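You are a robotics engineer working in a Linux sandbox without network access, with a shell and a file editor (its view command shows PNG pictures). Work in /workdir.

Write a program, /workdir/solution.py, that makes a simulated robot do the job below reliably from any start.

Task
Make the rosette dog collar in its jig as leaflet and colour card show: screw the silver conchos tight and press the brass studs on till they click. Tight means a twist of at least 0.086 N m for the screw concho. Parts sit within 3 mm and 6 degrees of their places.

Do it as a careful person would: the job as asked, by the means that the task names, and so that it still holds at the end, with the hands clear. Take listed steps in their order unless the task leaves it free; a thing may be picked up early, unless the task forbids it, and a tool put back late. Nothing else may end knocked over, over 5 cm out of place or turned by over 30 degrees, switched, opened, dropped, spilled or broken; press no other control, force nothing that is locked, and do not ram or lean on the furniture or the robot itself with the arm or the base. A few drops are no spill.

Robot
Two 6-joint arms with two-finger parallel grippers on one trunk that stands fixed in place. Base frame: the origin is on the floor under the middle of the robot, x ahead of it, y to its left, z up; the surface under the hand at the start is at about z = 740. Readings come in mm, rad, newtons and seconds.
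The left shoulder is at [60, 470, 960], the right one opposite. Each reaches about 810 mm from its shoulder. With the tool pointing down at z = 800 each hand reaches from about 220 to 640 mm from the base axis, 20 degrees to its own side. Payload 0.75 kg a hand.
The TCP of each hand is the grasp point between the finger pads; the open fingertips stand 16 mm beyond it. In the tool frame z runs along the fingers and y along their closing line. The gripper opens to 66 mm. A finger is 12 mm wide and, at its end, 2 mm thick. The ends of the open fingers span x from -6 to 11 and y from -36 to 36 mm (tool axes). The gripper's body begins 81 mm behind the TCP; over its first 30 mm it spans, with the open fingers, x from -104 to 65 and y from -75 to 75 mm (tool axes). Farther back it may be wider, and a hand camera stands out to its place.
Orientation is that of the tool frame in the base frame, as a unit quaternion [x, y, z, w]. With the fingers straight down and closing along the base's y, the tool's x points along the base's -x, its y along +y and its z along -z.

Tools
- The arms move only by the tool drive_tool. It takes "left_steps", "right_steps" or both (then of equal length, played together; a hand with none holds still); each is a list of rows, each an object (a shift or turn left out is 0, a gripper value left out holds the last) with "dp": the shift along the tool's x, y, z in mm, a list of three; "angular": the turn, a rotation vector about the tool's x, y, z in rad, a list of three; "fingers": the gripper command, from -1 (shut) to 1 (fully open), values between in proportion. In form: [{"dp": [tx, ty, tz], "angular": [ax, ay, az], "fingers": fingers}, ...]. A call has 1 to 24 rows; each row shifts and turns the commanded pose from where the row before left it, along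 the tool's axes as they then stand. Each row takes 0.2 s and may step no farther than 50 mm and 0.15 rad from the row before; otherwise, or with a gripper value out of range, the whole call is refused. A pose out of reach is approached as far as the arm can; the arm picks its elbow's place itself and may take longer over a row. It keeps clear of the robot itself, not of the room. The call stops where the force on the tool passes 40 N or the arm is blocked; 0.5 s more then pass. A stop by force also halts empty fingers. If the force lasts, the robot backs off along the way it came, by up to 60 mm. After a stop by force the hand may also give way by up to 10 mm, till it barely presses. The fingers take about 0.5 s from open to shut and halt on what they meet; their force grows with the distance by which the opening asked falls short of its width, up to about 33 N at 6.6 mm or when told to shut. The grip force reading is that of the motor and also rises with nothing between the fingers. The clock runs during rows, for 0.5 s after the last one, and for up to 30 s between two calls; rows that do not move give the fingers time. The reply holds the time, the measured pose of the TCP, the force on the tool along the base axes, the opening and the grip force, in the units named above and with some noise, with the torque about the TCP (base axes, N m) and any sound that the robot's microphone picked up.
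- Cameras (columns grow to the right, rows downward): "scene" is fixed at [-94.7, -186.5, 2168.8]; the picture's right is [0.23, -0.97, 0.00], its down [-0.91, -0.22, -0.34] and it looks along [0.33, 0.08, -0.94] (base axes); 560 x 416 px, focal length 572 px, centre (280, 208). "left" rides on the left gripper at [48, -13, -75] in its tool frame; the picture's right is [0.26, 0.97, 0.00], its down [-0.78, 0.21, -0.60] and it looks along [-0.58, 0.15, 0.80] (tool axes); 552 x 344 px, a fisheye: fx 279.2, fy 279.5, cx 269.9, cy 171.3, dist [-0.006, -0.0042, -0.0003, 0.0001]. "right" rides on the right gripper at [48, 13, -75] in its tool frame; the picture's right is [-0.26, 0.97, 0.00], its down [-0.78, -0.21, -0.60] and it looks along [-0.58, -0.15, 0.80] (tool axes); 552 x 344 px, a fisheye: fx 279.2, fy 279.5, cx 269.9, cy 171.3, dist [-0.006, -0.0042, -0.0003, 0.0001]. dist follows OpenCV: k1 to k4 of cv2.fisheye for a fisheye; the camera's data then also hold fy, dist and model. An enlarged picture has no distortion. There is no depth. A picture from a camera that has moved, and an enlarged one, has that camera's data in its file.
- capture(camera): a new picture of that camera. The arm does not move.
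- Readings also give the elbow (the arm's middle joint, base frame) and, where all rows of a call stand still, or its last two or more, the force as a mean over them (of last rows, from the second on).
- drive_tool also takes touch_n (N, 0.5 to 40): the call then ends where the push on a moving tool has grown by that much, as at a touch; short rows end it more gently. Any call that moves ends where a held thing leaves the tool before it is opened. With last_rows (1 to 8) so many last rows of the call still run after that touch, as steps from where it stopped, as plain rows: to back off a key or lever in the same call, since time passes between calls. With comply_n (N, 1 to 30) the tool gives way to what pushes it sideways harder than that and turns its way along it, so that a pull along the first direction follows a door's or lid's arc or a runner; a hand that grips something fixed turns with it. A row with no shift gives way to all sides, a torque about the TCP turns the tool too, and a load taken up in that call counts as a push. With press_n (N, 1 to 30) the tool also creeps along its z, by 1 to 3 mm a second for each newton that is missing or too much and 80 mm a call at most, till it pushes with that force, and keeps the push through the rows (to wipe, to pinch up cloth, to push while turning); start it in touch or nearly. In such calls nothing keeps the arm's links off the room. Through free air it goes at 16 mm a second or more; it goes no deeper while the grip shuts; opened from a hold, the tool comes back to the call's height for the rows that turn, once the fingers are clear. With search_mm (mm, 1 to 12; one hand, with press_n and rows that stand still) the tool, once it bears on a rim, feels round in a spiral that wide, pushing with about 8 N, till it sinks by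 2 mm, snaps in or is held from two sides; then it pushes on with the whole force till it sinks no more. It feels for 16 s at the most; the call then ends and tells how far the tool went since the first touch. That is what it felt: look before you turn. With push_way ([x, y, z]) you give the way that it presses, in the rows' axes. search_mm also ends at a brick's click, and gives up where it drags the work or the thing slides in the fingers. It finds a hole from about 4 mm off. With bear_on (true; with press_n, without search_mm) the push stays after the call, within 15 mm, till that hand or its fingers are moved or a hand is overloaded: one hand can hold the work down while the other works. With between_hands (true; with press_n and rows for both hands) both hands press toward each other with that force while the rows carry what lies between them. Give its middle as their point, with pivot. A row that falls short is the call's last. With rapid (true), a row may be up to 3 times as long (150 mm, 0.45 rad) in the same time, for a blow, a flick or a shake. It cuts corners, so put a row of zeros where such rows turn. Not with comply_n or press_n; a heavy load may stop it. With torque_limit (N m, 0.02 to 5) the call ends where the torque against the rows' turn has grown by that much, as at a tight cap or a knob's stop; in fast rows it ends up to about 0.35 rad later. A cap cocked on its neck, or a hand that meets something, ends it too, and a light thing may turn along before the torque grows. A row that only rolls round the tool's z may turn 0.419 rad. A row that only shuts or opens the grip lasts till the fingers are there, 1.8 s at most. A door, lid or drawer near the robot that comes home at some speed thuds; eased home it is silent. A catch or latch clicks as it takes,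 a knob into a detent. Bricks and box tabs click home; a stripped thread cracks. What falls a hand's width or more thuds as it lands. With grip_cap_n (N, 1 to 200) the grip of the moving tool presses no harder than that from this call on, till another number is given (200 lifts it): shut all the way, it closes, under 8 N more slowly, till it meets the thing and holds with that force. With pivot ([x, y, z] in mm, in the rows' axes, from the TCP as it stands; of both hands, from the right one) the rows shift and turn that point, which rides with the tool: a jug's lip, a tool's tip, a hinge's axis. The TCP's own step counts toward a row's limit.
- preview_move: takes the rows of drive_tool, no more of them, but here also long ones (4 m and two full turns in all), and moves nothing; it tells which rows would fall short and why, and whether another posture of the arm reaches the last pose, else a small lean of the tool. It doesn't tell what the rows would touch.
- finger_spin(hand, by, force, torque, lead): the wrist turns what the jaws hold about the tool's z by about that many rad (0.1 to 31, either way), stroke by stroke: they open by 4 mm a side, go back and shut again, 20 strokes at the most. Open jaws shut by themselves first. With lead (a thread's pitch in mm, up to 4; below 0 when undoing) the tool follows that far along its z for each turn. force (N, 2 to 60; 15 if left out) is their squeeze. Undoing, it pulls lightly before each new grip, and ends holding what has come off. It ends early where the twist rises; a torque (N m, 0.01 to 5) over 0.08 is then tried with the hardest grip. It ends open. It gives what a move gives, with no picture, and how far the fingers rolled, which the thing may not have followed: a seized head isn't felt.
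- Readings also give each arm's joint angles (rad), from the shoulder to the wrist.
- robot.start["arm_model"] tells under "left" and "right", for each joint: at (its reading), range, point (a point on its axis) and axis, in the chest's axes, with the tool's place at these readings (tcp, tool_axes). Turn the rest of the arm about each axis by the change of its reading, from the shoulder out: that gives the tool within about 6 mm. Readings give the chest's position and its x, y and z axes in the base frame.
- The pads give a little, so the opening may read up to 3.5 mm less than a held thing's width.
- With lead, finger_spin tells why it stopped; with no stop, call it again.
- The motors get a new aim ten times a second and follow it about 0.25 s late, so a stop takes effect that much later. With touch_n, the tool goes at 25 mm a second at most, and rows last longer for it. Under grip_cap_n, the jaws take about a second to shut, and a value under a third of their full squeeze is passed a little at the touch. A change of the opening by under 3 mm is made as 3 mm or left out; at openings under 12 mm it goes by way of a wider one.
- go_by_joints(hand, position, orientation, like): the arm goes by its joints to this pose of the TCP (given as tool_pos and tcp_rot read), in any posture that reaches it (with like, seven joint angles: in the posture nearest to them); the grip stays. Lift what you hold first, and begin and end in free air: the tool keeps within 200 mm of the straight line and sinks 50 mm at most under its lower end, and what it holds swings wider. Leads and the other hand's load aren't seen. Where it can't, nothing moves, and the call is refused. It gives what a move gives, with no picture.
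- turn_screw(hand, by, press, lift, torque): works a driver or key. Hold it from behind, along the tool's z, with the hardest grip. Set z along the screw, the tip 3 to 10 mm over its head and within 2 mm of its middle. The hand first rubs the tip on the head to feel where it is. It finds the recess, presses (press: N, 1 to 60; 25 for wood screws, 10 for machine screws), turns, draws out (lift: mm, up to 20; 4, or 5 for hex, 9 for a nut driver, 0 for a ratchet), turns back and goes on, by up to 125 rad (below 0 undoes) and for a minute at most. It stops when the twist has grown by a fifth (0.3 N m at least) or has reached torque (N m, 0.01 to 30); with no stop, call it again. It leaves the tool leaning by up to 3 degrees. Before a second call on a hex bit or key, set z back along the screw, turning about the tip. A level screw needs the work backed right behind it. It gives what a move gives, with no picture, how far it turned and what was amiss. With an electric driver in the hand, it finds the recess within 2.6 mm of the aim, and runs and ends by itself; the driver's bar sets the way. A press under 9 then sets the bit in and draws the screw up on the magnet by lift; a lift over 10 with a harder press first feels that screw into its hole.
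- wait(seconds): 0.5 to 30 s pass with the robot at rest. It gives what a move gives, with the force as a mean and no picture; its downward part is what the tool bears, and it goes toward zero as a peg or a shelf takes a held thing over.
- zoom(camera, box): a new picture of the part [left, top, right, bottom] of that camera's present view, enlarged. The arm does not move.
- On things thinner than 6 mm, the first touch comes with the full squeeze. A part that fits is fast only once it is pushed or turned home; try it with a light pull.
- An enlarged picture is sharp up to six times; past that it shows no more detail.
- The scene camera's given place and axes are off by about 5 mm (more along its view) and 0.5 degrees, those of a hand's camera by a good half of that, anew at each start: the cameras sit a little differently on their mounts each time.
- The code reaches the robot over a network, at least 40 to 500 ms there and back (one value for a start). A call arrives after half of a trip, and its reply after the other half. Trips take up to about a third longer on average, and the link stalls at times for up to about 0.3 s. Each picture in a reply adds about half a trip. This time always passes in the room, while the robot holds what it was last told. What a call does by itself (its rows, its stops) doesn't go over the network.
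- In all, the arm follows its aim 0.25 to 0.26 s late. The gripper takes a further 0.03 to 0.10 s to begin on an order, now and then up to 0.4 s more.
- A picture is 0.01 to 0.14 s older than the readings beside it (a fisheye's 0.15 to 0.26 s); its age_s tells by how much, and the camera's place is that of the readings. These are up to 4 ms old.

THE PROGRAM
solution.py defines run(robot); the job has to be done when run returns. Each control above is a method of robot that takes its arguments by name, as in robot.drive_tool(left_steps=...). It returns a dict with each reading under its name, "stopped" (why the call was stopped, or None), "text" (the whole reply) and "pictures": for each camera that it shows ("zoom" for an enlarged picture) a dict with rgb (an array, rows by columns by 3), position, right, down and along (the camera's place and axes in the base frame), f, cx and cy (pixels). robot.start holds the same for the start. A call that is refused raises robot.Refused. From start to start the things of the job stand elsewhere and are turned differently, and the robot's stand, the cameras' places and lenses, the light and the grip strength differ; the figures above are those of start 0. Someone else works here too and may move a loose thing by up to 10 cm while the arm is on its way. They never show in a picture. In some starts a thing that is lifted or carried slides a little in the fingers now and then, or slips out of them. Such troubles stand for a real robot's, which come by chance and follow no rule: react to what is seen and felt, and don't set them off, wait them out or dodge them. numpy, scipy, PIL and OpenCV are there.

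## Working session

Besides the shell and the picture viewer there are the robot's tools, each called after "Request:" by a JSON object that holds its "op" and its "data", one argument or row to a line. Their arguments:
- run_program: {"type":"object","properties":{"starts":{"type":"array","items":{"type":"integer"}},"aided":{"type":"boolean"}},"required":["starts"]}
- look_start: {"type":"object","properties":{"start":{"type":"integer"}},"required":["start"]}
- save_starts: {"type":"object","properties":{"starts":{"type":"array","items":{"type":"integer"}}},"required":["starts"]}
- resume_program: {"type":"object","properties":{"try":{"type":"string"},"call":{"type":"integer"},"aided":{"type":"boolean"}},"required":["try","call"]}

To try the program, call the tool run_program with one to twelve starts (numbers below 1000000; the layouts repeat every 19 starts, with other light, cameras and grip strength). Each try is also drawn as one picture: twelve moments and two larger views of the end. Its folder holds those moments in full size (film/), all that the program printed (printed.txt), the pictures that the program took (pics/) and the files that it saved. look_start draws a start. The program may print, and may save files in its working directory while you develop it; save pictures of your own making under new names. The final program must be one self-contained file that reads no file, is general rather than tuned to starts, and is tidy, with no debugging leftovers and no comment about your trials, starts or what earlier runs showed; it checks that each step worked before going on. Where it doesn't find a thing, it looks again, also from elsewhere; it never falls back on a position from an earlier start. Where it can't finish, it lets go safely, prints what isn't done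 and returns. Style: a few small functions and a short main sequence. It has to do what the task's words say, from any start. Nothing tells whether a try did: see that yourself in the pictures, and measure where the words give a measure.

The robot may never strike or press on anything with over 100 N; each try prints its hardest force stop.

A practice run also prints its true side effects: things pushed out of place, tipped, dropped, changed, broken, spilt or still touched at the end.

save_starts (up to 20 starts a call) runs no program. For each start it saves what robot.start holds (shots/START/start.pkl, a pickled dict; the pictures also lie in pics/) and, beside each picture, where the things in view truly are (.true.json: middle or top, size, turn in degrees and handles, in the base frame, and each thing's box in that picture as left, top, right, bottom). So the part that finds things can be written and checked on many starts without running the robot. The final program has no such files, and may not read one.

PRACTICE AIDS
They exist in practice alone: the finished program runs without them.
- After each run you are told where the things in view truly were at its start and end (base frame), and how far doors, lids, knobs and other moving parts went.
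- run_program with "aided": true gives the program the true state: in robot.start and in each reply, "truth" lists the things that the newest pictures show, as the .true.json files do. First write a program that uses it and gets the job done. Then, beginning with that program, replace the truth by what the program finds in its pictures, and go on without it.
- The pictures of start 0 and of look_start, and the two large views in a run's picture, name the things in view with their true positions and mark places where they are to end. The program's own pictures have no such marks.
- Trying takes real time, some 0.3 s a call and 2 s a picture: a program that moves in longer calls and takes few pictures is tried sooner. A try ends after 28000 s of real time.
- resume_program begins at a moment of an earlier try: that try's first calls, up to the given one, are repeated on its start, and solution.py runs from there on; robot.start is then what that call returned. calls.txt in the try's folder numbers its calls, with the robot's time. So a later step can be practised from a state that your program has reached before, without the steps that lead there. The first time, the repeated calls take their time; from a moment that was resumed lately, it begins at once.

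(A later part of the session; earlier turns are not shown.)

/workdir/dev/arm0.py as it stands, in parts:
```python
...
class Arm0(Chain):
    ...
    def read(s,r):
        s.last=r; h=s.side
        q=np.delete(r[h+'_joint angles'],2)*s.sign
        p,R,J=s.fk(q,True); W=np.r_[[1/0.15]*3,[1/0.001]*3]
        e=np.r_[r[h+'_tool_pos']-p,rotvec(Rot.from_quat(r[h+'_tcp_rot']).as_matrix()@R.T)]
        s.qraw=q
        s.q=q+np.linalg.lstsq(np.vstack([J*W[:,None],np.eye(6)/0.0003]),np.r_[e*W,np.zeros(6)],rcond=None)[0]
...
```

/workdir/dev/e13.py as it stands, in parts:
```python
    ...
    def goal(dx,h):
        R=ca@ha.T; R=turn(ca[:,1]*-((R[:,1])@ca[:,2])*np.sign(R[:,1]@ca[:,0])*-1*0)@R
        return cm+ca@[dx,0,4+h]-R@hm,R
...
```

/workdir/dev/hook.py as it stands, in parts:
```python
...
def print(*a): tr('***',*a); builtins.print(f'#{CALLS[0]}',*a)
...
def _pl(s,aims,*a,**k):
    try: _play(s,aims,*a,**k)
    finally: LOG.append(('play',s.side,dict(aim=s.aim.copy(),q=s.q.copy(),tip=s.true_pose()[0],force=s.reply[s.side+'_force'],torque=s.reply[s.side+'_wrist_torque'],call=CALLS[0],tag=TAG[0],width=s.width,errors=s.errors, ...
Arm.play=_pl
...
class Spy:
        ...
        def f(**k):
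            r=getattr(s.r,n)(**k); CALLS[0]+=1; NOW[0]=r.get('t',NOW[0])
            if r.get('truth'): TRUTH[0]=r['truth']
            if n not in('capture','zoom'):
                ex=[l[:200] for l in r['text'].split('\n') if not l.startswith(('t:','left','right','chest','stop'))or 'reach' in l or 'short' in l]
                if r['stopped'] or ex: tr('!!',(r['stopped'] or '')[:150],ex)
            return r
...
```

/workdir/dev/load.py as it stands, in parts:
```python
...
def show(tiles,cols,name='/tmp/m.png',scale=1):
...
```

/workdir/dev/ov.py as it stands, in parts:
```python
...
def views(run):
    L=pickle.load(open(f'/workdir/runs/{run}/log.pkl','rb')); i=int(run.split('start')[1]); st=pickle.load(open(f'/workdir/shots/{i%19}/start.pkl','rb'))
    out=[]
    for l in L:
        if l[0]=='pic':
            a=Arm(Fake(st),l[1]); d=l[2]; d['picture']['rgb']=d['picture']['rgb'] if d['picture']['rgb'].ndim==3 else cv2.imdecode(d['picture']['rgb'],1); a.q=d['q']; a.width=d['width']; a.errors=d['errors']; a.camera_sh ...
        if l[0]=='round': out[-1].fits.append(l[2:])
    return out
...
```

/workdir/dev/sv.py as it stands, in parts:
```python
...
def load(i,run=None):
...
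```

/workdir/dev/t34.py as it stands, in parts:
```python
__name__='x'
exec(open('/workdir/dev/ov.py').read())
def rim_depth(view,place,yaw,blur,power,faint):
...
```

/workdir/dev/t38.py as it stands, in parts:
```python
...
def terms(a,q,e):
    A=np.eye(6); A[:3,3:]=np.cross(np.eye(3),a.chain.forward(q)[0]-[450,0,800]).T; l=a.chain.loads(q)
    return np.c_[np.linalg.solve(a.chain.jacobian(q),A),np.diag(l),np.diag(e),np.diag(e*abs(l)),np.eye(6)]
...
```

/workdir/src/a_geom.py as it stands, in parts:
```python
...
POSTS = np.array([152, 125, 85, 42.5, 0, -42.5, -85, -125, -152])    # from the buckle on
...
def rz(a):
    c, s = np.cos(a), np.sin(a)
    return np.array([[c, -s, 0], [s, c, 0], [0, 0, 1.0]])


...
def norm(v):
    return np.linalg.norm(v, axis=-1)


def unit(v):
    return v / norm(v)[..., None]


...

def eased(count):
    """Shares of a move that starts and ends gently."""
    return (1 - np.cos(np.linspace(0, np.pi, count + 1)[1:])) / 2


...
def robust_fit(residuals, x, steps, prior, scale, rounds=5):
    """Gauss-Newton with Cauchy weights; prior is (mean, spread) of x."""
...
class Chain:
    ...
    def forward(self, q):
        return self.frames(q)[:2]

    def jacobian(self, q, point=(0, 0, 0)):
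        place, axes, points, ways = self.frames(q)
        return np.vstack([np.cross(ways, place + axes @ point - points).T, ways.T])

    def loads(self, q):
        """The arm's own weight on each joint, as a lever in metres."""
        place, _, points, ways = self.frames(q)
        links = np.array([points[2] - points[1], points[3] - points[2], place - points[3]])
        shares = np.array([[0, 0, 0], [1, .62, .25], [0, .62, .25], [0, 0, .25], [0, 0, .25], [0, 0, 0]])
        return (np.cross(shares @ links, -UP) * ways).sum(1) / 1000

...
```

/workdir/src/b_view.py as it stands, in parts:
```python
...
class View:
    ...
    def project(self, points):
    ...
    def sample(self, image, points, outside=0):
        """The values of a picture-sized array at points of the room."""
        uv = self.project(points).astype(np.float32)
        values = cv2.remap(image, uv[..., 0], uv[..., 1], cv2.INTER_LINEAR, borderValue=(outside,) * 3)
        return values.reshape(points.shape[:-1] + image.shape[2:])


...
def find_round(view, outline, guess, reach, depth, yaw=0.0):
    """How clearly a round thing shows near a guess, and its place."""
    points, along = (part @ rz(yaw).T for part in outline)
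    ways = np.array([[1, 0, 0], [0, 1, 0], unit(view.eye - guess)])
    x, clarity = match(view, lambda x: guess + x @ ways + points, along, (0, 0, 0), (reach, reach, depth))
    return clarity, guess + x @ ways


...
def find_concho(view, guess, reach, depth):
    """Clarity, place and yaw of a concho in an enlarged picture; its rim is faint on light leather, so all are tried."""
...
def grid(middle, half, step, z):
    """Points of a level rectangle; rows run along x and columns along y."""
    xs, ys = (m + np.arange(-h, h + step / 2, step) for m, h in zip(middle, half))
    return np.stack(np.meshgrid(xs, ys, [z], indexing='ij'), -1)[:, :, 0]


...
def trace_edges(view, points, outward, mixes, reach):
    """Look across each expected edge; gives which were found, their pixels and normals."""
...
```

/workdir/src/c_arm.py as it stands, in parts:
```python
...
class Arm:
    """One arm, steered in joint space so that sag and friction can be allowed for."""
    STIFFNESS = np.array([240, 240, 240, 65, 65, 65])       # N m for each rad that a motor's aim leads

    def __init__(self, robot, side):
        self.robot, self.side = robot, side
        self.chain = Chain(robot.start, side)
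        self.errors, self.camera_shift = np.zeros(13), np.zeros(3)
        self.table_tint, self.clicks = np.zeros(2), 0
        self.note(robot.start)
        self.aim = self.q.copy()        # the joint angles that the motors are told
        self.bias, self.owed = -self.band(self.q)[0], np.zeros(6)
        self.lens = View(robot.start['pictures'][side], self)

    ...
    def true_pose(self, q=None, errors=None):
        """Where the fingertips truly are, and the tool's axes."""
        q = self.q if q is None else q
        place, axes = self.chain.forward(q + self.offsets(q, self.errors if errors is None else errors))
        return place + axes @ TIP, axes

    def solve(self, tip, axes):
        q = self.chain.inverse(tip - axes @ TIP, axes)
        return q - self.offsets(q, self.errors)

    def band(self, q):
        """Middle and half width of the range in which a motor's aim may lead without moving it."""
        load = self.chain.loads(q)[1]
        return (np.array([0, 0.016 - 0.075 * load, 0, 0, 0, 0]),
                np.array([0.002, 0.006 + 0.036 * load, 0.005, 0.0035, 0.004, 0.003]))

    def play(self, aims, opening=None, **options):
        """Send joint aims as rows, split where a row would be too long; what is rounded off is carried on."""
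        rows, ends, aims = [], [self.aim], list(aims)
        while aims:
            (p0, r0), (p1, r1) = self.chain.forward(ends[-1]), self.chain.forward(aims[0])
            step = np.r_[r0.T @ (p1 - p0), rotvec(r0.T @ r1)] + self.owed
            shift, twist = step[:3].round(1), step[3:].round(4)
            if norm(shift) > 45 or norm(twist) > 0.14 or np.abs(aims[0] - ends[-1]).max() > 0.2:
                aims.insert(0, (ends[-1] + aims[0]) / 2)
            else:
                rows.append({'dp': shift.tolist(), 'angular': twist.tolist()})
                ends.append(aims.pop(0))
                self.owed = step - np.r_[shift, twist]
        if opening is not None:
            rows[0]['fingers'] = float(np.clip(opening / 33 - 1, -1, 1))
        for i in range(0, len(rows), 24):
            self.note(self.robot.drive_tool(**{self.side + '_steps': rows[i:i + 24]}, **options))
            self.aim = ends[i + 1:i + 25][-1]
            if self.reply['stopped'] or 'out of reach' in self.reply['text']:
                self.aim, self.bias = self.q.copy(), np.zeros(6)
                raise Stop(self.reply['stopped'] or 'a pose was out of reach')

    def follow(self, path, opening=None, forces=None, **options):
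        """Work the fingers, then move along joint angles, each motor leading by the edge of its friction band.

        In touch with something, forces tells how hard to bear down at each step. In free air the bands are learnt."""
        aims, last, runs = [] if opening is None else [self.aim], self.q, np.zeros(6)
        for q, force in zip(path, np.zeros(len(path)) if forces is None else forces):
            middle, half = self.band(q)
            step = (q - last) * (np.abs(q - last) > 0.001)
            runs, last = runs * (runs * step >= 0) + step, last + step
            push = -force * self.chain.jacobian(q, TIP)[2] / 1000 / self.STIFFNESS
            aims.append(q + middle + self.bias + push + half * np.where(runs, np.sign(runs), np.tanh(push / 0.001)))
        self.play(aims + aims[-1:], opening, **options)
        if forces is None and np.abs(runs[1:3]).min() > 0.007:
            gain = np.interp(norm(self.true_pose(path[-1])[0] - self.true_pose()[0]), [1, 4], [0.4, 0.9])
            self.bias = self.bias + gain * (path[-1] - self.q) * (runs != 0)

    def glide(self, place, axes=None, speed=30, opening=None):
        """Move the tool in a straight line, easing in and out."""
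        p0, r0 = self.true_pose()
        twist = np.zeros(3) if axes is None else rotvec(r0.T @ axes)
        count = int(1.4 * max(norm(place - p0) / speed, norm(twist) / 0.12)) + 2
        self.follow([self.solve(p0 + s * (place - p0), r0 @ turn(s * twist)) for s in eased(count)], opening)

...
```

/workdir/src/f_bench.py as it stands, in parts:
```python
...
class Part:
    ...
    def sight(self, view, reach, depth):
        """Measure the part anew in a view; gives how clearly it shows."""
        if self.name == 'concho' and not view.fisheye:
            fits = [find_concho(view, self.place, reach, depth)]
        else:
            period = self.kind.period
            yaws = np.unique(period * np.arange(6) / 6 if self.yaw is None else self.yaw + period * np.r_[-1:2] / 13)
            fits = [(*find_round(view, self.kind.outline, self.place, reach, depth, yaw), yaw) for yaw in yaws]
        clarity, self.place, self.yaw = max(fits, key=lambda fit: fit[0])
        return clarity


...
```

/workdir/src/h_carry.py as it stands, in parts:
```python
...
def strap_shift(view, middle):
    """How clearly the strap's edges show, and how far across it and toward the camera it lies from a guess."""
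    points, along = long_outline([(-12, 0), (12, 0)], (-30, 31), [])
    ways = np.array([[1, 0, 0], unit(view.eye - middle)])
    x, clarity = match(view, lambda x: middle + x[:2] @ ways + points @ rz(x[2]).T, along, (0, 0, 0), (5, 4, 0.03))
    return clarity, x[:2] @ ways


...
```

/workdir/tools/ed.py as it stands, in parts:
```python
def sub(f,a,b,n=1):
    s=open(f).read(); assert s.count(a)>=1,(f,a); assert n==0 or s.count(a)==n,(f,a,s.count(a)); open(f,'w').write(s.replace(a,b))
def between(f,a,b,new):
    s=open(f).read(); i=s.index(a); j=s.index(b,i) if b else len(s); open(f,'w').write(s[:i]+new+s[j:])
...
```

```bash
cd /workdir; cat tools/ed.py tools/build.sh dev/ov.py dev/pl.py; ls dev runs | head -120; ls runs/043_start21 | head -50
```

```text
def sub(f,a,b,n=1):
    s=open(f).read(); assert s.count(a)>=1,(f,a); assert n==0 or s.count(a)==n,(f,a,s.count(a)); open(f,'w').write(s.replace(a,b))
def between(f,a,b,new):
    s=open(f).read(); i=s.index(a); j=s.index(b,i) if b else len(s); open(f,'w').write(s[:i]+new+s[j:])
A,B,C,D,E,F,G,H,I,Z=['/workdir/src/'+n+'.py' for n in 'a_geom b_view c_arm d_plan e_survey f_bench g_strap h_carry i_fit z_main'.split()]; K='/workdir/dev/hook.py'
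#!/bin/bash
cd /workdir; cat src/[a-z]_*.py "$@" > solution.py; python3 -m py_compile solution.py
# python3 dev/ov.py run calls|tag=..|post [size] : pictures with the fitted outlines drawn
exec(open('/workdir/dev/load.py').read())
class Fake:
    def __init__(s,start): s.start=start
def views(run):
    L=pickle.load(open(f'/workdir/runs/{run}/log.pkl','rb')); i=int(run.split('start')[1]); st=pickle.load(open(f'/workdir/shots/{i%19}/start.pkl','rb'))
    out=[]
    for l in L:
        if l[0]=='pic':
            a=Arm(Fake(st),l[1]); d=l[2]; d['picture']['rgb']=d['picture']['rgb'] if d['picture']['rgb'].ndim==3 else cv2.imdecode(d['picture']['rgb'],1); a.q=d['q']; a.width=d['width']; a.errors=d['errors']; a.camera_shift=d['shift']; a.table_tint=d.get('tint'); v=View(d['picture'],a); v.tag=d['tag']; v.call=d['call']; v.fits=[]; v.truth=d['truth']; out.append(v)
        if l[0]=='round': out[-1].fits.append(l[2:])
    return out
def draw(v,size=400):
    im=v.rgb.copy()
    for g,o,yaw,(c,p) in v.fits:
        for u in v.project(p+o[0][::2]@rz(yaw or 0).T): cv2.circle(im,tuple(int(round(k)) for k in u),1 if not v.fisheye else 0,(0,255,0),-1)
    im=cv2.resize(im,None,fx=size/552,fy=size/552,interpolation=cv2.INTER_AREA)
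    cv2.putText(im,f'{v.call} {v.tag} '+' '.join('%.2f'%f[3][0] for f in v.fits),(4,14),0,.5,(255,255,255),1); return im
if __name__=='__main__':
    tiles=[]; size=int(sys.argv[3]) if len(sys.argv)>3 else 400
    for run in sys.argv[1].split(','):
        for v in views(run):
            w=sys.argv[2]
            if (w=='post' and any(len(f[1][0])==144 and f[1][0][0,0]<1 for f in v.fits)) or (w.startswith('tag=') and v.tag in w[4:].split(',')) or str(v.call) in w.split(','): tiles.append(draw(v,size))
    print(len(tiles)); n=1640//size; show(tiles[:n*n],n)
import pickle,numpy as np,sys
np.set_printoptions(linewidth=200,suppress=True,precision=1)
L=pickle.load(open(f'/workdir/runs/{sys.argv[1]}/log.pkl','rb'))
R=[tuple(map(int,a.split('-'))) for a in sys.argv[2:]]
last={}
for l in L:
    if l[0]=='play':
        p=l[2]; o=last.get(l[1],p); last[l[1]]=p
        if any(a<=p['call']<=b for a,b in R): print(p['call'],l[1][0],'daim',1000*(p['aim']-o['aim']),'dq',1000*(p['q']-o['q']),'lead',1000*(p['aim']-p['q'])[:3],'bias',1000*p['bias'][1:3],'tip',p['tip'],'F',np.array(p['force']).round(),'w',p['width'])
dev:
arm0.py
e1.py
e10.py
e11.py
e12.py
e13.py
e14.py
e15.py
e16.py
e17.py
e18.py
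e19.py
e2.py
e20.py
e21.py
e22.py
e23.py
e24.py
e3.py
e4.py
e5.py
e6.py
e7.py
e8.py
e9.py
fake.py
fit0.py
hook.py
k1.py
kin.py
lib0.py
load.py
ov.py
pl.py
sv.py
t1.py
t2.py
t20.py
t21.py
t22.py
t23.py
t24.py
t25.py
t26.py
t27.py
t28.py
t3.py
t30.py
t31.py
t32.py
t33.py
t34.py
t35.py
t36.py
t37.py
t38.py
t39.py
t4.py
t5.py
t6.py
t7.py
t8.py
t9.py
v1.py
x1.py

runs:
002_start3
003_start13
004_start13
005_start13
006_start13
007_start8
008_start8
009_start2
010_start5
011_start1
011_start20
011_start8
012_start8
013_start8
014_start8
015_start1
015_start8
016_start4
017_start8
018_start4
018_start8
019_start0
019_start1
019_start2
019_start3
019_start4
019_start5
019_start6
019_start7
019_start8
019_start9
020_start10
020_start11
020_start12
020_start13
020_start14
020_start15
020_start16
020_start17
020_start18
021_start11
022_start11
023_start11
023_start13
023_start4
023_start8
024_start11
025_start11
026_start11
027_start11
027_start8
028_start19
calls.txt
film
film.png
log.pkl
pics
printed.txt
solution.py
state0.pkl
state1003.pkl
state1347.pkl
state138.pkl
state1421.pkl
state1542.pkl
state1596.pkl
state1654.pkl
state173.pkl
state1773.pkl
state1826.pkl
state205.pkl
state272.pkl
state305.pkl
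state341.pkl
state401.pkl
state52.pkl
state665.pkl
trace.txt
```

```bash
cd /workdir; ls -t dev | head -8; cat dev/t39.py; echo ------; cat dev/t38.py; echo -----; cat dev/load.py; cat dev/fake.py
```

```text
t39.py
t38.py
t37.py
t36.py
t35.py
t34.py
t33.py
t32.py
exec(open('/workdir/dev/t38.py').read().split('def kf')[0])
np.set_printoptions(precision=1)
for k,rows in enumerate(R2):
    x=np.r_[-2.5,3*(1-2*(k%2)),-13,.015*(1-2*(k%2)),.016,0]; P=np.zeros((6,6)); fresh=0; out=[]
    for r in rows:
        if isinstance(r[0],str): P=P+np.diag(np.r_[[4]*3,[.012]*3]**2); fresh=2; out.append('|'); continue
        H,y,m,Ji,Jt=r; y=y-H[:,6:]@MEAN[6:]; H=H[:,:6]
        R=Ji@np.diag(np.r_[[.56]*3,[1.9/1e3]*3]**2)@Ji.T+np.eye(6)*(1/1e3)**2
        P=P+np.diag(np.r_[[.12]*3,[.3/1e3]*3]**2); inn=(y-H@x)*m
        if fresh: out.append((Jt@inn)[:3]); fresh-=1
        H,R,inn=H[m],R[m][:,m],inn[m]; S=H@P@H.T+R; K=P@H.T@np.linalg.inv(S); x=x+K@inn; P=P-K@H@P
    print(*out)
------
exec(open('/workdir/dev/load.py').read())
D=pickle.load(open('/tmp/moves.pkl','rb'))
class Fake:
    def __init__(s,start): s.start=start
st=pickle.load(open('/workdir/shots/0/start.pkl','rb')); arms=[Arm(Fake(st),s) for s in ('left','right')]
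def terms(a,q,e):
    A=np.eye(6); A[:3,3:]=np.cross(np.eye(3),a.chain.forward(q)[0]-[450,0,800]).T; l=a.chain.loads(q)
    return np.c_[np.linalg.solve(a.chain.jacobian(q),A),np.diag(l),np.diag(e),np.diag(e*abs(l)),np.eye(6)]
R2=[]
for k,rows in enumerate(D):
    a=arms[k%2]; out=[('sync',terms(a,a.q,np.zeros(6)))]; last=None
    for r in rows:
        if r is None: out.append(('sync',terms(a,last,np.zeros(6)))); continue
        mid,half=a.band(r['q']); last=r['q']
        out.append((terms(a,r['q'],r['e']),r['y']+mid+r['e']*half,r['e']!=0,np.linalg.inv(r['J']),r['Jt']))
    R2.append(out)
MEAN=np.r_[np.zeros(6),0,-60,-22,-140,-70,0,2.7,7,4.5,2,3,2.6,0,32,10,0,0,0,np.zeros(6)]/1e3
def kf(rows,h,show=False):
    sv,sw,qv,qw,nv,nw,nj,ps,ph,pm,s1,s2,qm=h
    x=MEAN.copy(); T=np.r_[[sv]*3,[sw/1e3]*3]
    P=np.diag(np.r_[T,np.array([0,1,1,3,3,0])*ps/1e3,np.array([.3,1,.6,.3,.3,.3])*ph/1e3,np.zeros(6),np.ones(6)*pm/1e3]**2); E=[];nll=0;first=[];fresh=0
    Q=np.diag(np.r_[[qv]*3,[qw/1e3]*3,np.zeros(18),np.ones(6)*qm/1e3]**2)
    for r in rows:
        if isinstance(r[0],str):
            x[:6]=0; P[:6]=0; P[:,:6]=0; P[:6,:6]=np.diag(T**2); H=r[1]; S=H@P@H.T+np.diag((np.array([s2,s1,s2,s2,s2,s2])/1e3)**2); K=P@H.T@np.linalg.inv(S); x=x-K@H@x; P=P-K@H@P; fresh=1; continue
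        H,y,m,Ji,Jt=r
        R=Ji@np.diag(np.r_[[nv]*3,[nw/1e3]*3]**2)@Ji.T+np.eye(6)*(nj/1e3)**2
        P=P+Q; inn=(y-H@x)*m; E.append(Jt@inn)
        if fresh: first.append(E[-1][:3]); fresh=0
        H,R,inn=H[m],R[m][:,m],inn[m]; S=H@P@H.T+R; d2=inn@np.linalg.solve(S,inn)
        nll+=np.linalg.slogdet(S)[1]/2+(4+m.sum())/2*np.log(1+d2/4)
        S=S+R*max(0,d2/12-1)
        K=P@H.T@np.linalg.inv(S); x=x+K@inn; P=P-K@H@P
    if show: print('   x',x[:3],1000*x[3:6],1000*x[7:11],1000*x[12:18],'first',*np.round(first,1))
    return np.array(E),nll
from scipy.optimize import minimize
np.set_printoptions(precision=1)
h=np.array([15,25,.1,.3,.5,2,.7,10,2,2,8,5,.1])
res=minimize(lambda z:sum(kf(r,h*np.exp(z))[1] for r in R2),np.zeros(len(h)),method='L-BFGS-B',options=dict(maxiter=15,eps=1e-3)); h=h*np.exp(res.x); print(h.round(2).tolist(),res.fun)
f=lambda E:'rms %s p90 %s ang %.1f'%(np.sqrt((E[:,:3]**2).mean(0)).round(2).tolist(),np.percentile(abs(E[:,:3]),90,0),1000*np.sqrt((E[:,3:]**2).mean()))
for rows in R2: print(f(kf(rows,h,True)[0]))
for name,ch in (('all',{}),('no const',{9:0,12:0}),('no slopes',{7:0}),('no half',{8:0}),('only twist',{7:0,8:0,9:0,12:0}),('small q',{2:.04,3:.1})):
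    g=h.copy()
    for k,v in ch.items(): g[k]=v
    o=[kf(r,g) for r in R2]; print(name,f(np.vstack([k[0] for k in o])),'%.0f'%sum(k[1] for k in o))
-----
import sys,pickle,glob,numpy as np
np.set_printoptions(linewidth=200,suppress=True,precision=2)
for f in sorted(glob.glob('/workdir/src/[a-y]_*.py')): exec(compile(open(f).read(),f,'exec'))
from PIL import Image
def show(tiles,cols,name='/tmp/m.png',scale=1):
    h=max(t.shape[0] for t in tiles); w=max(t.shape[1] for t in tiles); rows=-(-len(tiles)//cols)
    M=np.zeros((h*rows,w*cols,3),np.uint8)
    for i,t in enumerate(tiles):
        if t.ndim==2: t=np.dstack([t]*3)
        M[i//cols*h:i//cols*h+t.shape[0],i%cols*w:i%cols*w+t.shape[1]]=np.clip(t,0,255)
    if scale!=1: M=cv2.resize(M,None,fx=scale,fy=scale,interpolation=cv2.INTER_AREA)
    Image.fromarray(M).save(name)
# smoke test of motion-only code: python3 dev/fake.py
import os,pickle,numpy as np
src=open('/workdir/solution.py').read(); os.makedirs('/tmp/fk',exist_ok=True); os.chdir('/tmp/fk'); exec(compile(src,'solution.py','exec'))
class Fake:
    class Refused(Exception): pass
    def __init__(s):
        s.start=pickle.load(open('/workdir/shots/2/start.pkl','rb')); s.r=dict(s.start,text='',stopped=None,t=0); s.start.setdefault('text','')
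    def wait(s,**k): return dict(s.r)
    def drive_tool(s,**k):
        for side in('left','right'):
            p=np.array(s.r[side+'_tool_pos']); R=Rotation.from_quat(s.r[side+'_tcp_rot']).as_matrix(); C=Chain(s.start,side)
            for row in k.get(side+'_steps',[]): p=p+R@row['dp']; R=R@turn(row['angular'])
            s.r[side+'_tool_pos']=p; s.r[side+'_tcp_rot']=Rotation.from_matrix(R).as_quat(); s.r[side+'_joint angles']=np.insert(C.inverse(p,R)*C.signs,2,0)
        return dict(s.r)
run(Fake())
```

```bash
cd /workdir; grep -l "moves.pkl" dev/*.py; cat $(grep -l "moves.pkl','wb" dev/*.py); cat > /tmp/a.py <<'E'
exec(open('/workdir/dev/t38.py').read().split('R2=[]')[0])
for a in arms:
    T=terms(a,a.q,np.zeros(6)); x=np.linalg.solve(T[:,:6],-np.array([0,-60,-22,-140,-70,0])/1e3*a.chain.loads(a.q)); print(x[:3],1000*x[3:], a.chain.loads(a.q))
E
python3 /tmp/a.py
```

```text
dev/t36.py
dev/t37.py
dev/t38.py
exec(open('/workdir/dev/load.py').read())
import os
class Fake:
    def __init__(s,start): s.start=start
np.set_printoptions(precision=2)
if not os.path.exists('/tmp/moves.pkl'):
  D=[]
  for run in ['043_start4','043_start11','043_start21','043_start0']:
    L=pickle.load(open(f'/workdir/runs/{run}/log.pkl','rb')); i=int(run.split('start')[1]); st=pickle.load(open(f'/workdir/shots/{i%19}/start.pkl','rb'))
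    for side in ('left','right'):
        a=Arm(Fake(st),side); P=[l[2] for l in L if l[0]=='play' and l[1]==side]; rows=[]
        for p,p1 in zip(P,P[1:]):
            if (p['aim']==p['q']).all(): rows.append(None); continue
            if np.abs(p1['bias']-p['bias']).max()>0 and np.any(p1['bias']):
                mid,half=a.band(p['q']); lead=p['aim']-p['q']; ran=p1['bias']!=p['bias']
                # edge: the one that makes the learnt step consistent
                db=p1['bias']-p['bias']; r=lead-mid-p['bias']
                best=min(((np.abs(np.abs(r-db/g)-half)[ran].sum(),g) for g in np.arange(.4,.901,.01))); miss=db/best[1]; e=np.sign(r-miss)*ran
                J=a.chain.jacobian(p['q']); pl=a.chain.forward(p['q'])[0]
                rows.append(dict(q=p['q'],y=lead-mid-e*half,e=e,J=J,Jt=a.chain.jacobian(p['q'],TIP),p=pl,load=a.chain.loads(p['q'])[1],miss=miss,tag=p['tag']))
        D.append(rows)
  pickle.dump(D,open('/tmp/moves.pkl','wb'))
D=pickle.load(open('/tmp/moves.pkl','rb'))
def kf(rows,h,show=False):
    sv,sw,qv,qw,qm,nv,nw,nj,nj1,ph,pm,pl=h
    x=np.zeros(19); T=np.r_[[sv]*3,[sw/1e3]*3]
    P=np.diag(np.r_[T,np.array([.3,1,.6,.4,.4,.4])*pm/1e3,np.array([.25,1,.5,.3,.3,.3])*ph/1e3,pl/1e3]**2); E=[];nll=0
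    Q=np.diag(np.r_[[qv]*3,[qw/1e3]*3,np.array([.3,1,.6,.4,.4,.4])*qm/1e3,np.zeros(7)]**2)
    for r in rows:
        if r is None: x[:6]=0; P[:6]=0; P[:,:6]=0; P[:6,:6]=np.diag(T**2); continue
        Ji=np.linalg.inv(r['J']); A=np.eye(6); A[:3,3:]=np.cross(np.eye(3),r['p']-[450,0,800]).T
        H=np.c_[Ji@A,np.eye(6),np.diag(r['e']),np.array([0,r['load']-.42,0,0,0,0])]
        R=Ji@np.diag(np.r_[[nv]*3,[nw/1e3]*3]**2)@Ji.T+np.diag((np.array([nj,nj1,nj,nj,nj,nj])/1e3)**2)
        m=r['e']!=0; P=P+Q; inn=(r['y']-H@x)*m; E.append(r['Jt']@inn)
        H,R,inn=H[m],R[m][:,m],inn[m]; S=H@P@H.T+R; d2=inn@np.linalg.solve(S,inn)
        nll+=np.linalg.slogdet(S)[1]/2+(4+m.sum())/2*np.log(1+d2/4)
        S=S+R*max(0,d2/12-1)
        K=P@H.T@np.linalg.inv(S); x=x+K@inn; P=P-K@H@P
    if show: print('   x',x[:3],1000*x[3:6],1000*x[6:12],1000*x[12:])
    return np.array(E),nll
if __name__=='__main__':
    from scipy.optimize import minimize
    h=np.array([4,12,.05,.3,.3,.5,2,1,2,4,4,20.])
    res=minimize(lambda z:sum(kf(r,h*np.exp(z))[1] for r in D),np.zeros(12),method='L-BFGS-B',options=dict(maxiter=12,eps=1e-3)); h=h*np.exp(res.x); print(h)
    for rows in D:
        old=np.array([r['Jt']@r['miss'] for r in rows if r]); E,_=kf(rows,h,True)
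        f=lambda E:'rms %s p90 %s ang %.1f'%(np.sqrt((E[:,:3]**2).mean(0)),np.percentile(abs(E[:,:3]),90,0),1000*np.sqrt((E[:,3:]**2).mean()))
        print(len(E),'old',f(old),'| new',f(E))
[ -3.05   4.09 -14.92] [20.51 15.31  0.  ] [ 0.    0.36  0.19  0.   -0.    0.  ]
[ -3.42  -2.9  -12.07] [-13.37  15.76   0.  ] [ 0.    0.28  0.19  0.   -0.    0.  ]
```

```bash
cd /workdir; cp -r src bak/src_043; cat > /tmp/e.py <<'E'
exec(open('/workdir/tools/ed.py').read())
sub(C,'''    STIFFNESS = np.array([240, 240, 240, 65, 65, 65])       # N m for each rad that a motor's aim leads
''','''    STIFFNESS = np.array([240, 240, 240, 65, 65, 65])       # N m for each rad that a motor's aim leads
    SAG = np.array([0, -60, -22, -140, -68, 0]) / 1000      # rad of lead for each metre of the weight's lever
    FRICTION = np.array([[2.7, 7, 4.5, 2, 3, 2.6], [0, 32, 10, 0, 0, 0]]) / 1000      # rad, and rad for each metre
''')
sub(C,'''        self.aim = self.q.copy()        # the joint angles that the motors are told
        self.bias, self.owed = -self.band(self.q)[0], np.zeros(6)
''','''        self.aim, self.owed = self.q.copy(), np.zeros(6)        # the joint angles that the motors are told
        self.drift = np.linalg.solve(self.response(self.q), -self.SAG * self.chain.loads(self.q))
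        self.doubt = pose_variance(10, 0.02)
''')
between(C,'    def band(self, q):','    def play(','''    def response(self, q):
        """How the joints answer a drift of the commanded pose: a shift, and a turn about the middle of the bench."""
        lever = np.eye(6)
        lever[:3, 3:] = np.cross(np.eye(3), self.chain.forward(q)[0] - [450, 0, 800]).T
        return np.linalg.solve(self.chain.jacobian(q), lever)

    def band(self, q):
        """Middle and half width of the range in which a motor's aim may lead without moving it."""
        loads = self.chain.loads(q)
        return self.SAG * loads + self.response(q) @ self.drift, self.FRICTION[0] + self.FRICTION[1] * abs(loads)

    def learn(self, goal, ran):
        """Correct the drift, as a Kalman filter does, by how far the joints that ran have missed a goal."""
        surprise = max(1, norm(self.true_pose(goal)[0] - self.true_pose()[0]) / 2.5) ** 4
        self.doubt = self.doubt + pose_variance(0.12, 0.0003) * min(surprise, 2000)
        slope, jitter = self.response(self.q)[ran], np.linalg.inv(self.chain.jacobian(self.q))[ran]
        noise = jitter @ pose_variance(0.56, 0.0019) @ jitter.T + np.eye(len(slope)) * 0.001 ** 2
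        gain = np.linalg.solve(slope @ self.doubt @ slope.T + noise, slope @ self.doubt).T
        self.drift = self.drift + gain @ (goal - self.q)[ran]
        self.doubt = self.doubt - gain @ slope @ self.doubt

''')
sub(C,"self.aim, self.bias = self.q.copy(), np.zeros(6)\n","self.aim, self.doubt = self.q.copy(), self.doubt + pose_variance(4, 0.012)\n")
sub(C,"q + middle + self.bias + push","q + middle + push")
sub(C,"In free air the bands are learnt.","In free air the drift is learnt.")
between(C,"            gain = np.interp(norm(self.true_pose(path[-1])","\n    def glide","            self.learn(path[-1], runs != 0)\n")
sub(A,"def eased(count):",'''def pose_variance(shift, twist):
    return np.diag(np.repeat([shift, twist], 3) ** 2.0)


def eased(count):''')
sub(K,"bias=s.bias.copy()","bias=s.drift.copy()")
sub(F,'''            fits = [find_concho(view, self.place, reach, depth)]
''','''            clarity, place, yaw = find_concho(view, self.place, reach, depth)
            fits = [(clarity, find_round(view, self.kind.outline, place, 0.4, 2.5, yaw)[1], yaw)]
''')
E
python3 /tmp/e.py; sed -i "s/1000\*p\['bias'\]\[1:3\]/p['bias'][:3]/" dev/pl.py
cat > dev/t40.py <<'E'
__name__='x'; exec(open('/workdir/dev/ov.py').read())
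def strap_shift2(view, middle):
    outward = np.repeat([[-1, 0, 0], [1, 0, 0]], 25, 0)
    points = 12 * outward + np.outer(np.tile(np.linspace(-24, 24, 25), 2), [0, 1, 0])
    reach = norm(view.project(middle + [5, 0, 0]) - view.project(middle))
    found, pixels, normals = trace_edges(view, middle + points, outward, np.tile(LIGHT, (50, 1)), reach)
    ways = np.array([[1, 0, 0], unit(view.eye - middle)])
    misses = lambda x: ((view.project(middle + x[:2] @ ways + points @ rz(x[2]).T) - pixels) * normals).sum(1)[found]
    x = robust_fit(misses, np.zeros(3), [0.01, 0.01, 1e-4], (0, [5, 4, 0.03]), 1.5, 12)
    good=np.zeros(50,bool); good[found]=abs(misses(x)) < 1.5
    return good.reshape(2,-1).mean(1).min(), x[:2] @ ways
LIGHT=(0,1,0)
for run in sys.argv[1:]:
    V=views(run)
    for v in V:
        if any(len(f[1][0])==144 and f[1][0][0,0]<1 for f in v.fits) and ('stud' in v.tag or 'large' in v.tag) or ('stud' in v.tag and not v.fisheye and v.width>45):
            g=v.fits[0][0]; jig=pickle.load(__import__('gzip').open(sorted(glob.glob(f'/workdir/runs/{run}/state*.pkl'))[-1]))['bench']['jig']
            i=np.argmin(abs(jig[1]+POSTS-g[1])); foot=np.r_[jig[0],jig[1]+POSTS[i],760]
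            a=strap_shift(v,foot); b=strap_shift2(v,foot)
            print(run,v.call,v.tag,v.arm.side,'%.2f'%a[0],a[1],'| %.2f'%b[0],b[1],'<<<' if abs(a[1][2]-b[1][2])>1 else '')
E
python3 dev/t40.py 043_start21 043_start4 043_start11 043_start0
```

```text
043_start21 146 large teal rosette left 0.80 [-1.33 -0.   -1.08] | 0.60 [ -0.06  -0.07 -17.09] <<<
043_start21 179 large red rosette left 0.84 [-1.34 -0.   -0.86] | 0.60 [ -0.01  -0.04 -17.46] <<<
043_start21 239 large purple rosette right 0.78 [ 0.16  0.02 -1.81] | 0.60 [ 0.14  0.02 -1.44] 
043_start21 1357 stud on post 1 left 0.60 [-1.2  -0.02 -0.96] | 0.00 [-1.08 -0.04 -2.16] <<<
043_start21 1388 stud on post 1 left 0.64 [-1.84 -0.   -0.7 ] | 0.00 [ 0.75 -0.   -0.56] 
043_start21 1411 stud on post 1 left 0.64 [-1.08  0.01 -1.69] | 0.32 [  0.22   0.06 -17.72] <<<
043_start21 1429 stud on post 2 left 0.82 [-1.06  0.01 -1.47] | 0.40 [-1.07  0.01 -1.13] 
043_start21 1457 stud on post 2 left 0.76 [-0.96 -0.01 -1.03] | 0.56 [  0.23  -0.1  -17.14] <<<
043_start21 1481 stud on post 2 left 0.78 [-1.75 -0.   -1.21] | 0.56 [ -0.66  -0.06 -17.22] <<<
043_start21 1506 stud on post 2 left 0.77 [-0.82  0.   -1.19] | 0.24 [-0.83  0.   -0.83] 
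043_start21 1529 stud on post 2 left 0.78 [-0.8   0.   -1.23] | 0.24 [-0.8   0.   -0.78] 
043_start21 1550 stud on post 4 left 0.76 [-1.67 -0.01 -0.99] | 0.56 [-1.67 -0.   -0.61] 
043_start21 1578 stud on post 4 left 0.62 [-4.57  0.04  4.43] | 0.44 [ -0.14  -0.16 -16.86] <<<
043_start21 1583 stud on post 4 left 0.62 [-4.17 -0.    0.19] | 0.36 [-1.51  0.   -0.7 ] 
043_start21 1605 stud on post 6 right 0.72 [ 0.59  0.01 -1.58] | 0.32 [ 0.56  0.01 -1.26] 
043_start21 1642 stud on post 6 right 0.76 [-0.01  0.01 -1.51] | 0.12 [-0.02  0.01 -1.19] 
043_start21 1660 stud on post 8 right 0.74 [-0.29  0.   -1.04] | 0.56 [-0.3   0.   -0.78] 
043_start21 1691 stud on post 8 right 0.72 [-0.34  0.02 -1.49] | 0.48 [-0.36  0.02 -1.17] 
043_start21 1714 stud on post 8 right 0.72 [-0.4   0.   -1.12] | 0.40 [-0.4   0.   -0.84] 
043_start21 1737 stud on post 8 right 0.72 [-1.17  0.02 -1.39] | 0.48 [-1.17  0.02 -1.21] 
043_start21 1761 stud on post 8 right 0.72 [-0.96  0.01 -1.83] | 0.44 [-0.96  0.01 -1.63] 
043_start21 1779 stud on post 9 right 0.62 [-0.55  0.01 -0.88] | 0.32 [-0.56  0.   -0.53] 
043_start21 1811 stud on post 9 right 0.64 [ 0.4   0.01 -1.21] | 0.48 [ 0.37  0.01 -0.94] 
043_start4 93 large teal rosette left 0.68 [-0.91  0.01 -1.98] | 0.08 [-0.92  0.01 -1.59] 
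043_start4 126 large red rosette left 0.68 [-1.17  0.01 -1.8 ] | 0.28 [-1.16  0.01 -1.5 ] 
043_start4 160 large purple rosette left 0.70 [-1.07  0.   -1.73] | 0.40 [-1.07  0.   -1.33] 
043_start4 822 stud on post 1 left 0.57 [-0.19  0.01 -2.77] | 0.08 [-0.22  0.01 -2.14] 
043_start4 853 stud on post 1 left 0.62 [-0.31 -0.   -2.11] | 0.04 [-0.33 -0.   -1.3 ] 
043_start4 870 stud on post 2 left 0.70 [ 0.09 -0.   -2.93] | 0.12 [ 0.08 -0.   -2.22] 
043_start4 899 stud on post 2 left 0.49 [-1.1  -0.05  4.2 ] | 0.00 [-1.66 -0.15 11.93] <<<
043_start4 918 stud on post 4 left 0.67 [-1.12  0.   -2.09] | 0.12 [-1.12  0.   -1.7 ] 
043_start4 947 stud on post 4 left 0.64 [-0.84  0.   -2.26] | 0.20 [-0.85  0.   -2.14] 
043_start4 966 stud on post 6 right 0.67 [0.56 0.02 0.99] | 0.44 [0.54 0.03 1.4 ] 
043_start4 1001 stud on post 6 left 0.64 [-0.85  0.02 -1.87] | 0.08 [-0.88  0.03 -2.07] 
043_start4 1021 stud on post 8 right 0.65 [2.23 0.   0.74] | 0.56 [ 0.32  0.09 18.94] <<<
043_start4 1052 stud on post 8 right 0.64 [0.42 0.01 0.69] | 0.36 [0.44 0.01 0.73] 
043_start4 1076 stud on post 9 right 0.65 [0.66 0.   0.57] | 0.60 [ -0.8   -0.08 -15.51] <<<
043_start4 1107 stud on post 9 right 0.46 [2.16 0.01 1.42] | 0.12 [-0.96  0.05  7.43] <<<
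043_start11 98 large teal rosette left 0.78 [-1.29  0.   -0.39] | 0.68 [-1.29  0.   -0.09] 
043_start11 131 large red rosette left 0.89 [-0.92 -0.01 -0.9 ] | 0.52 [-0.92 -0.   -0.31] 
043_start11 169 large purple rosette left 0.82 [-2.08  0.   -0.15] | 0.80 [-2.09 -0.    0.15] 
043_start11 1012 stud on post 1 left 0.66 [ 0.92 -0.   -0.79] | 0.48 [ 0.92 -0.   -0.43] 
043_start11 1041 stud on post 1 left 0.57 [ 0.21  0.01 -0.37] | 0.20 [ 0.21  0.   -0.17] 
043_start11 1062 stud on post 2 left 0.84 [ 1.37 -0.   -0.78] | 0.32 [ 1.35 -0.   -0.32] 
043_start11 1091 stud on post 2 left 0.80 [ 1.43 -0.   -0.75] | 0.12 [ 1.43 -0.   -0.49] 
043_start11 1110 stud on post 4 left 0.76 [ 0.33 -0.   -0.67] | 0.72 [ -1.16  -0.07 -16.89] <<<
043_start11 1139 stud on post 4 left 0.75 [ 0.49  0.   -0.45] | 0.48 [ -0.98   0.05 -16.5 ] <<<
043_start11 1160 stud on post 4 left 0.76 [ 0.54 -0.01 -0.89] | 0.44 [ -0.77  -0.1  -16.91] <<<
043_start11 1184 stud on post 4 left 0.70 [ 0.89  0.   -0.31] | 0.48 [ -0.37   0.17 -16.22] <<<
043_start11 1205 stud on post 4 left 0.76 [ 0.08  0.   -0.21] | 0.40 [ 0.09 -0.    0.  ] 
043_start11 1227 stud on post 6 left 0.80 [ 0.    0.01 -0.6 ] | 0.84 [-0.01  0.   -0.27] 
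043_start11 1261 stud on post 6 right 0.61 [ 1.23 -0.02 -2.5 ] | 0.36 [ 1.21 -0.02 -1.74] 
043_start11 1282 stud on post 6 right 0.68 [ 1.43  0.04 -2.2 ] | 0.32 [ 1.4   0.03 -1.77] 
043_start11 1303 stud on post 8 right 0.62 [ 1.07  0.05 -2.67] | 0.44 [ 1.05  0.04 -2.47] 
043_start11 1332 stud on post 8 right 0.61 [ 0.98  0.03 -2.67] | 0.36 [ 0.96  0.03 -2.46] 
043_start11 1352 stud on post 9 right 0.71 [ 1.22  0.03 -2.59] | 0.24 [ 1.2   0.03 -2.22] 
043_start11 1382 stud on post 9 right 0.68 [ 1.3   0.02 -2.18] | 0.44 [ 1.29  0.02 -1.95] 
043_start0 94 large teal rosette left 0.74 [ 2.56  0.01 -0.67] | 0.40 [  1.56   0.15 -16.62] <<<
043_start0 125 large red rosette left 0.88 [ 2.75 -0.01 -1.21] | 0.68 [  1.72  -0.07 -16.61] <<<
043_start0 184 large purple rosette right 0.90 [ 0.14 -0.02 -1.94] | 0.44 [ 0.14 -0.02 -1.58] 
```

```bash
cd /workdir; cat > dev/t41.py <<'E'
__name__='x'; exec(open('/workdir/dev/ov.py').read())
import gzip
S=[]
for run in '043_start21 043_start4 043_start11 043_start0'.split():
    jig=pickle.load(gzip.open(sorted(glob.glob(f'/workdir/runs/{run}/state*.pkl'))[-1]))['bench']['jig']
    for v in views(run):
        if any(len(f[1][0])==144 and f[1][0][0,0]<1 for f in v.fits) and ('stud' in v.tag or 'large' in v.tag) or ('stud' in v.tag and not v.fisheye and v.width>45):
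            g=v.fits[0][0]; i=np.argmin(abs(jig[1]+POSTS-g[1])); foot=np.r_[jig[0],jig[1]+POSTS[i],760]
            S.append((run,v,foot))
tiles=[]
for run,v,foot in S:
    if (run[9:],v.call) in (('21',146),('21',1578),('21',1388),('4',899),('4',1107),('4',1021),('11',1110),('0',94)):
        a=strap_shift(v,foot); P=grid(foot[:2],(24,24),0.12,760); im=v.sample(v.rgb,P.transpose(1,0,2)).copy()
        prof=np.median(im[...,1],0)
        for x,p in enumerate(prof): im[int(400-p*1.5),x]=(0,255,0)
        cv2.putText(im,f'{run} {v.call} {a[1].round(1)}',(4,14),0,.5,(255,255,255),1); tiles.append(im)
show(tiles,4)
E
python3 dev/t41.py
```

```text
(no output)
```

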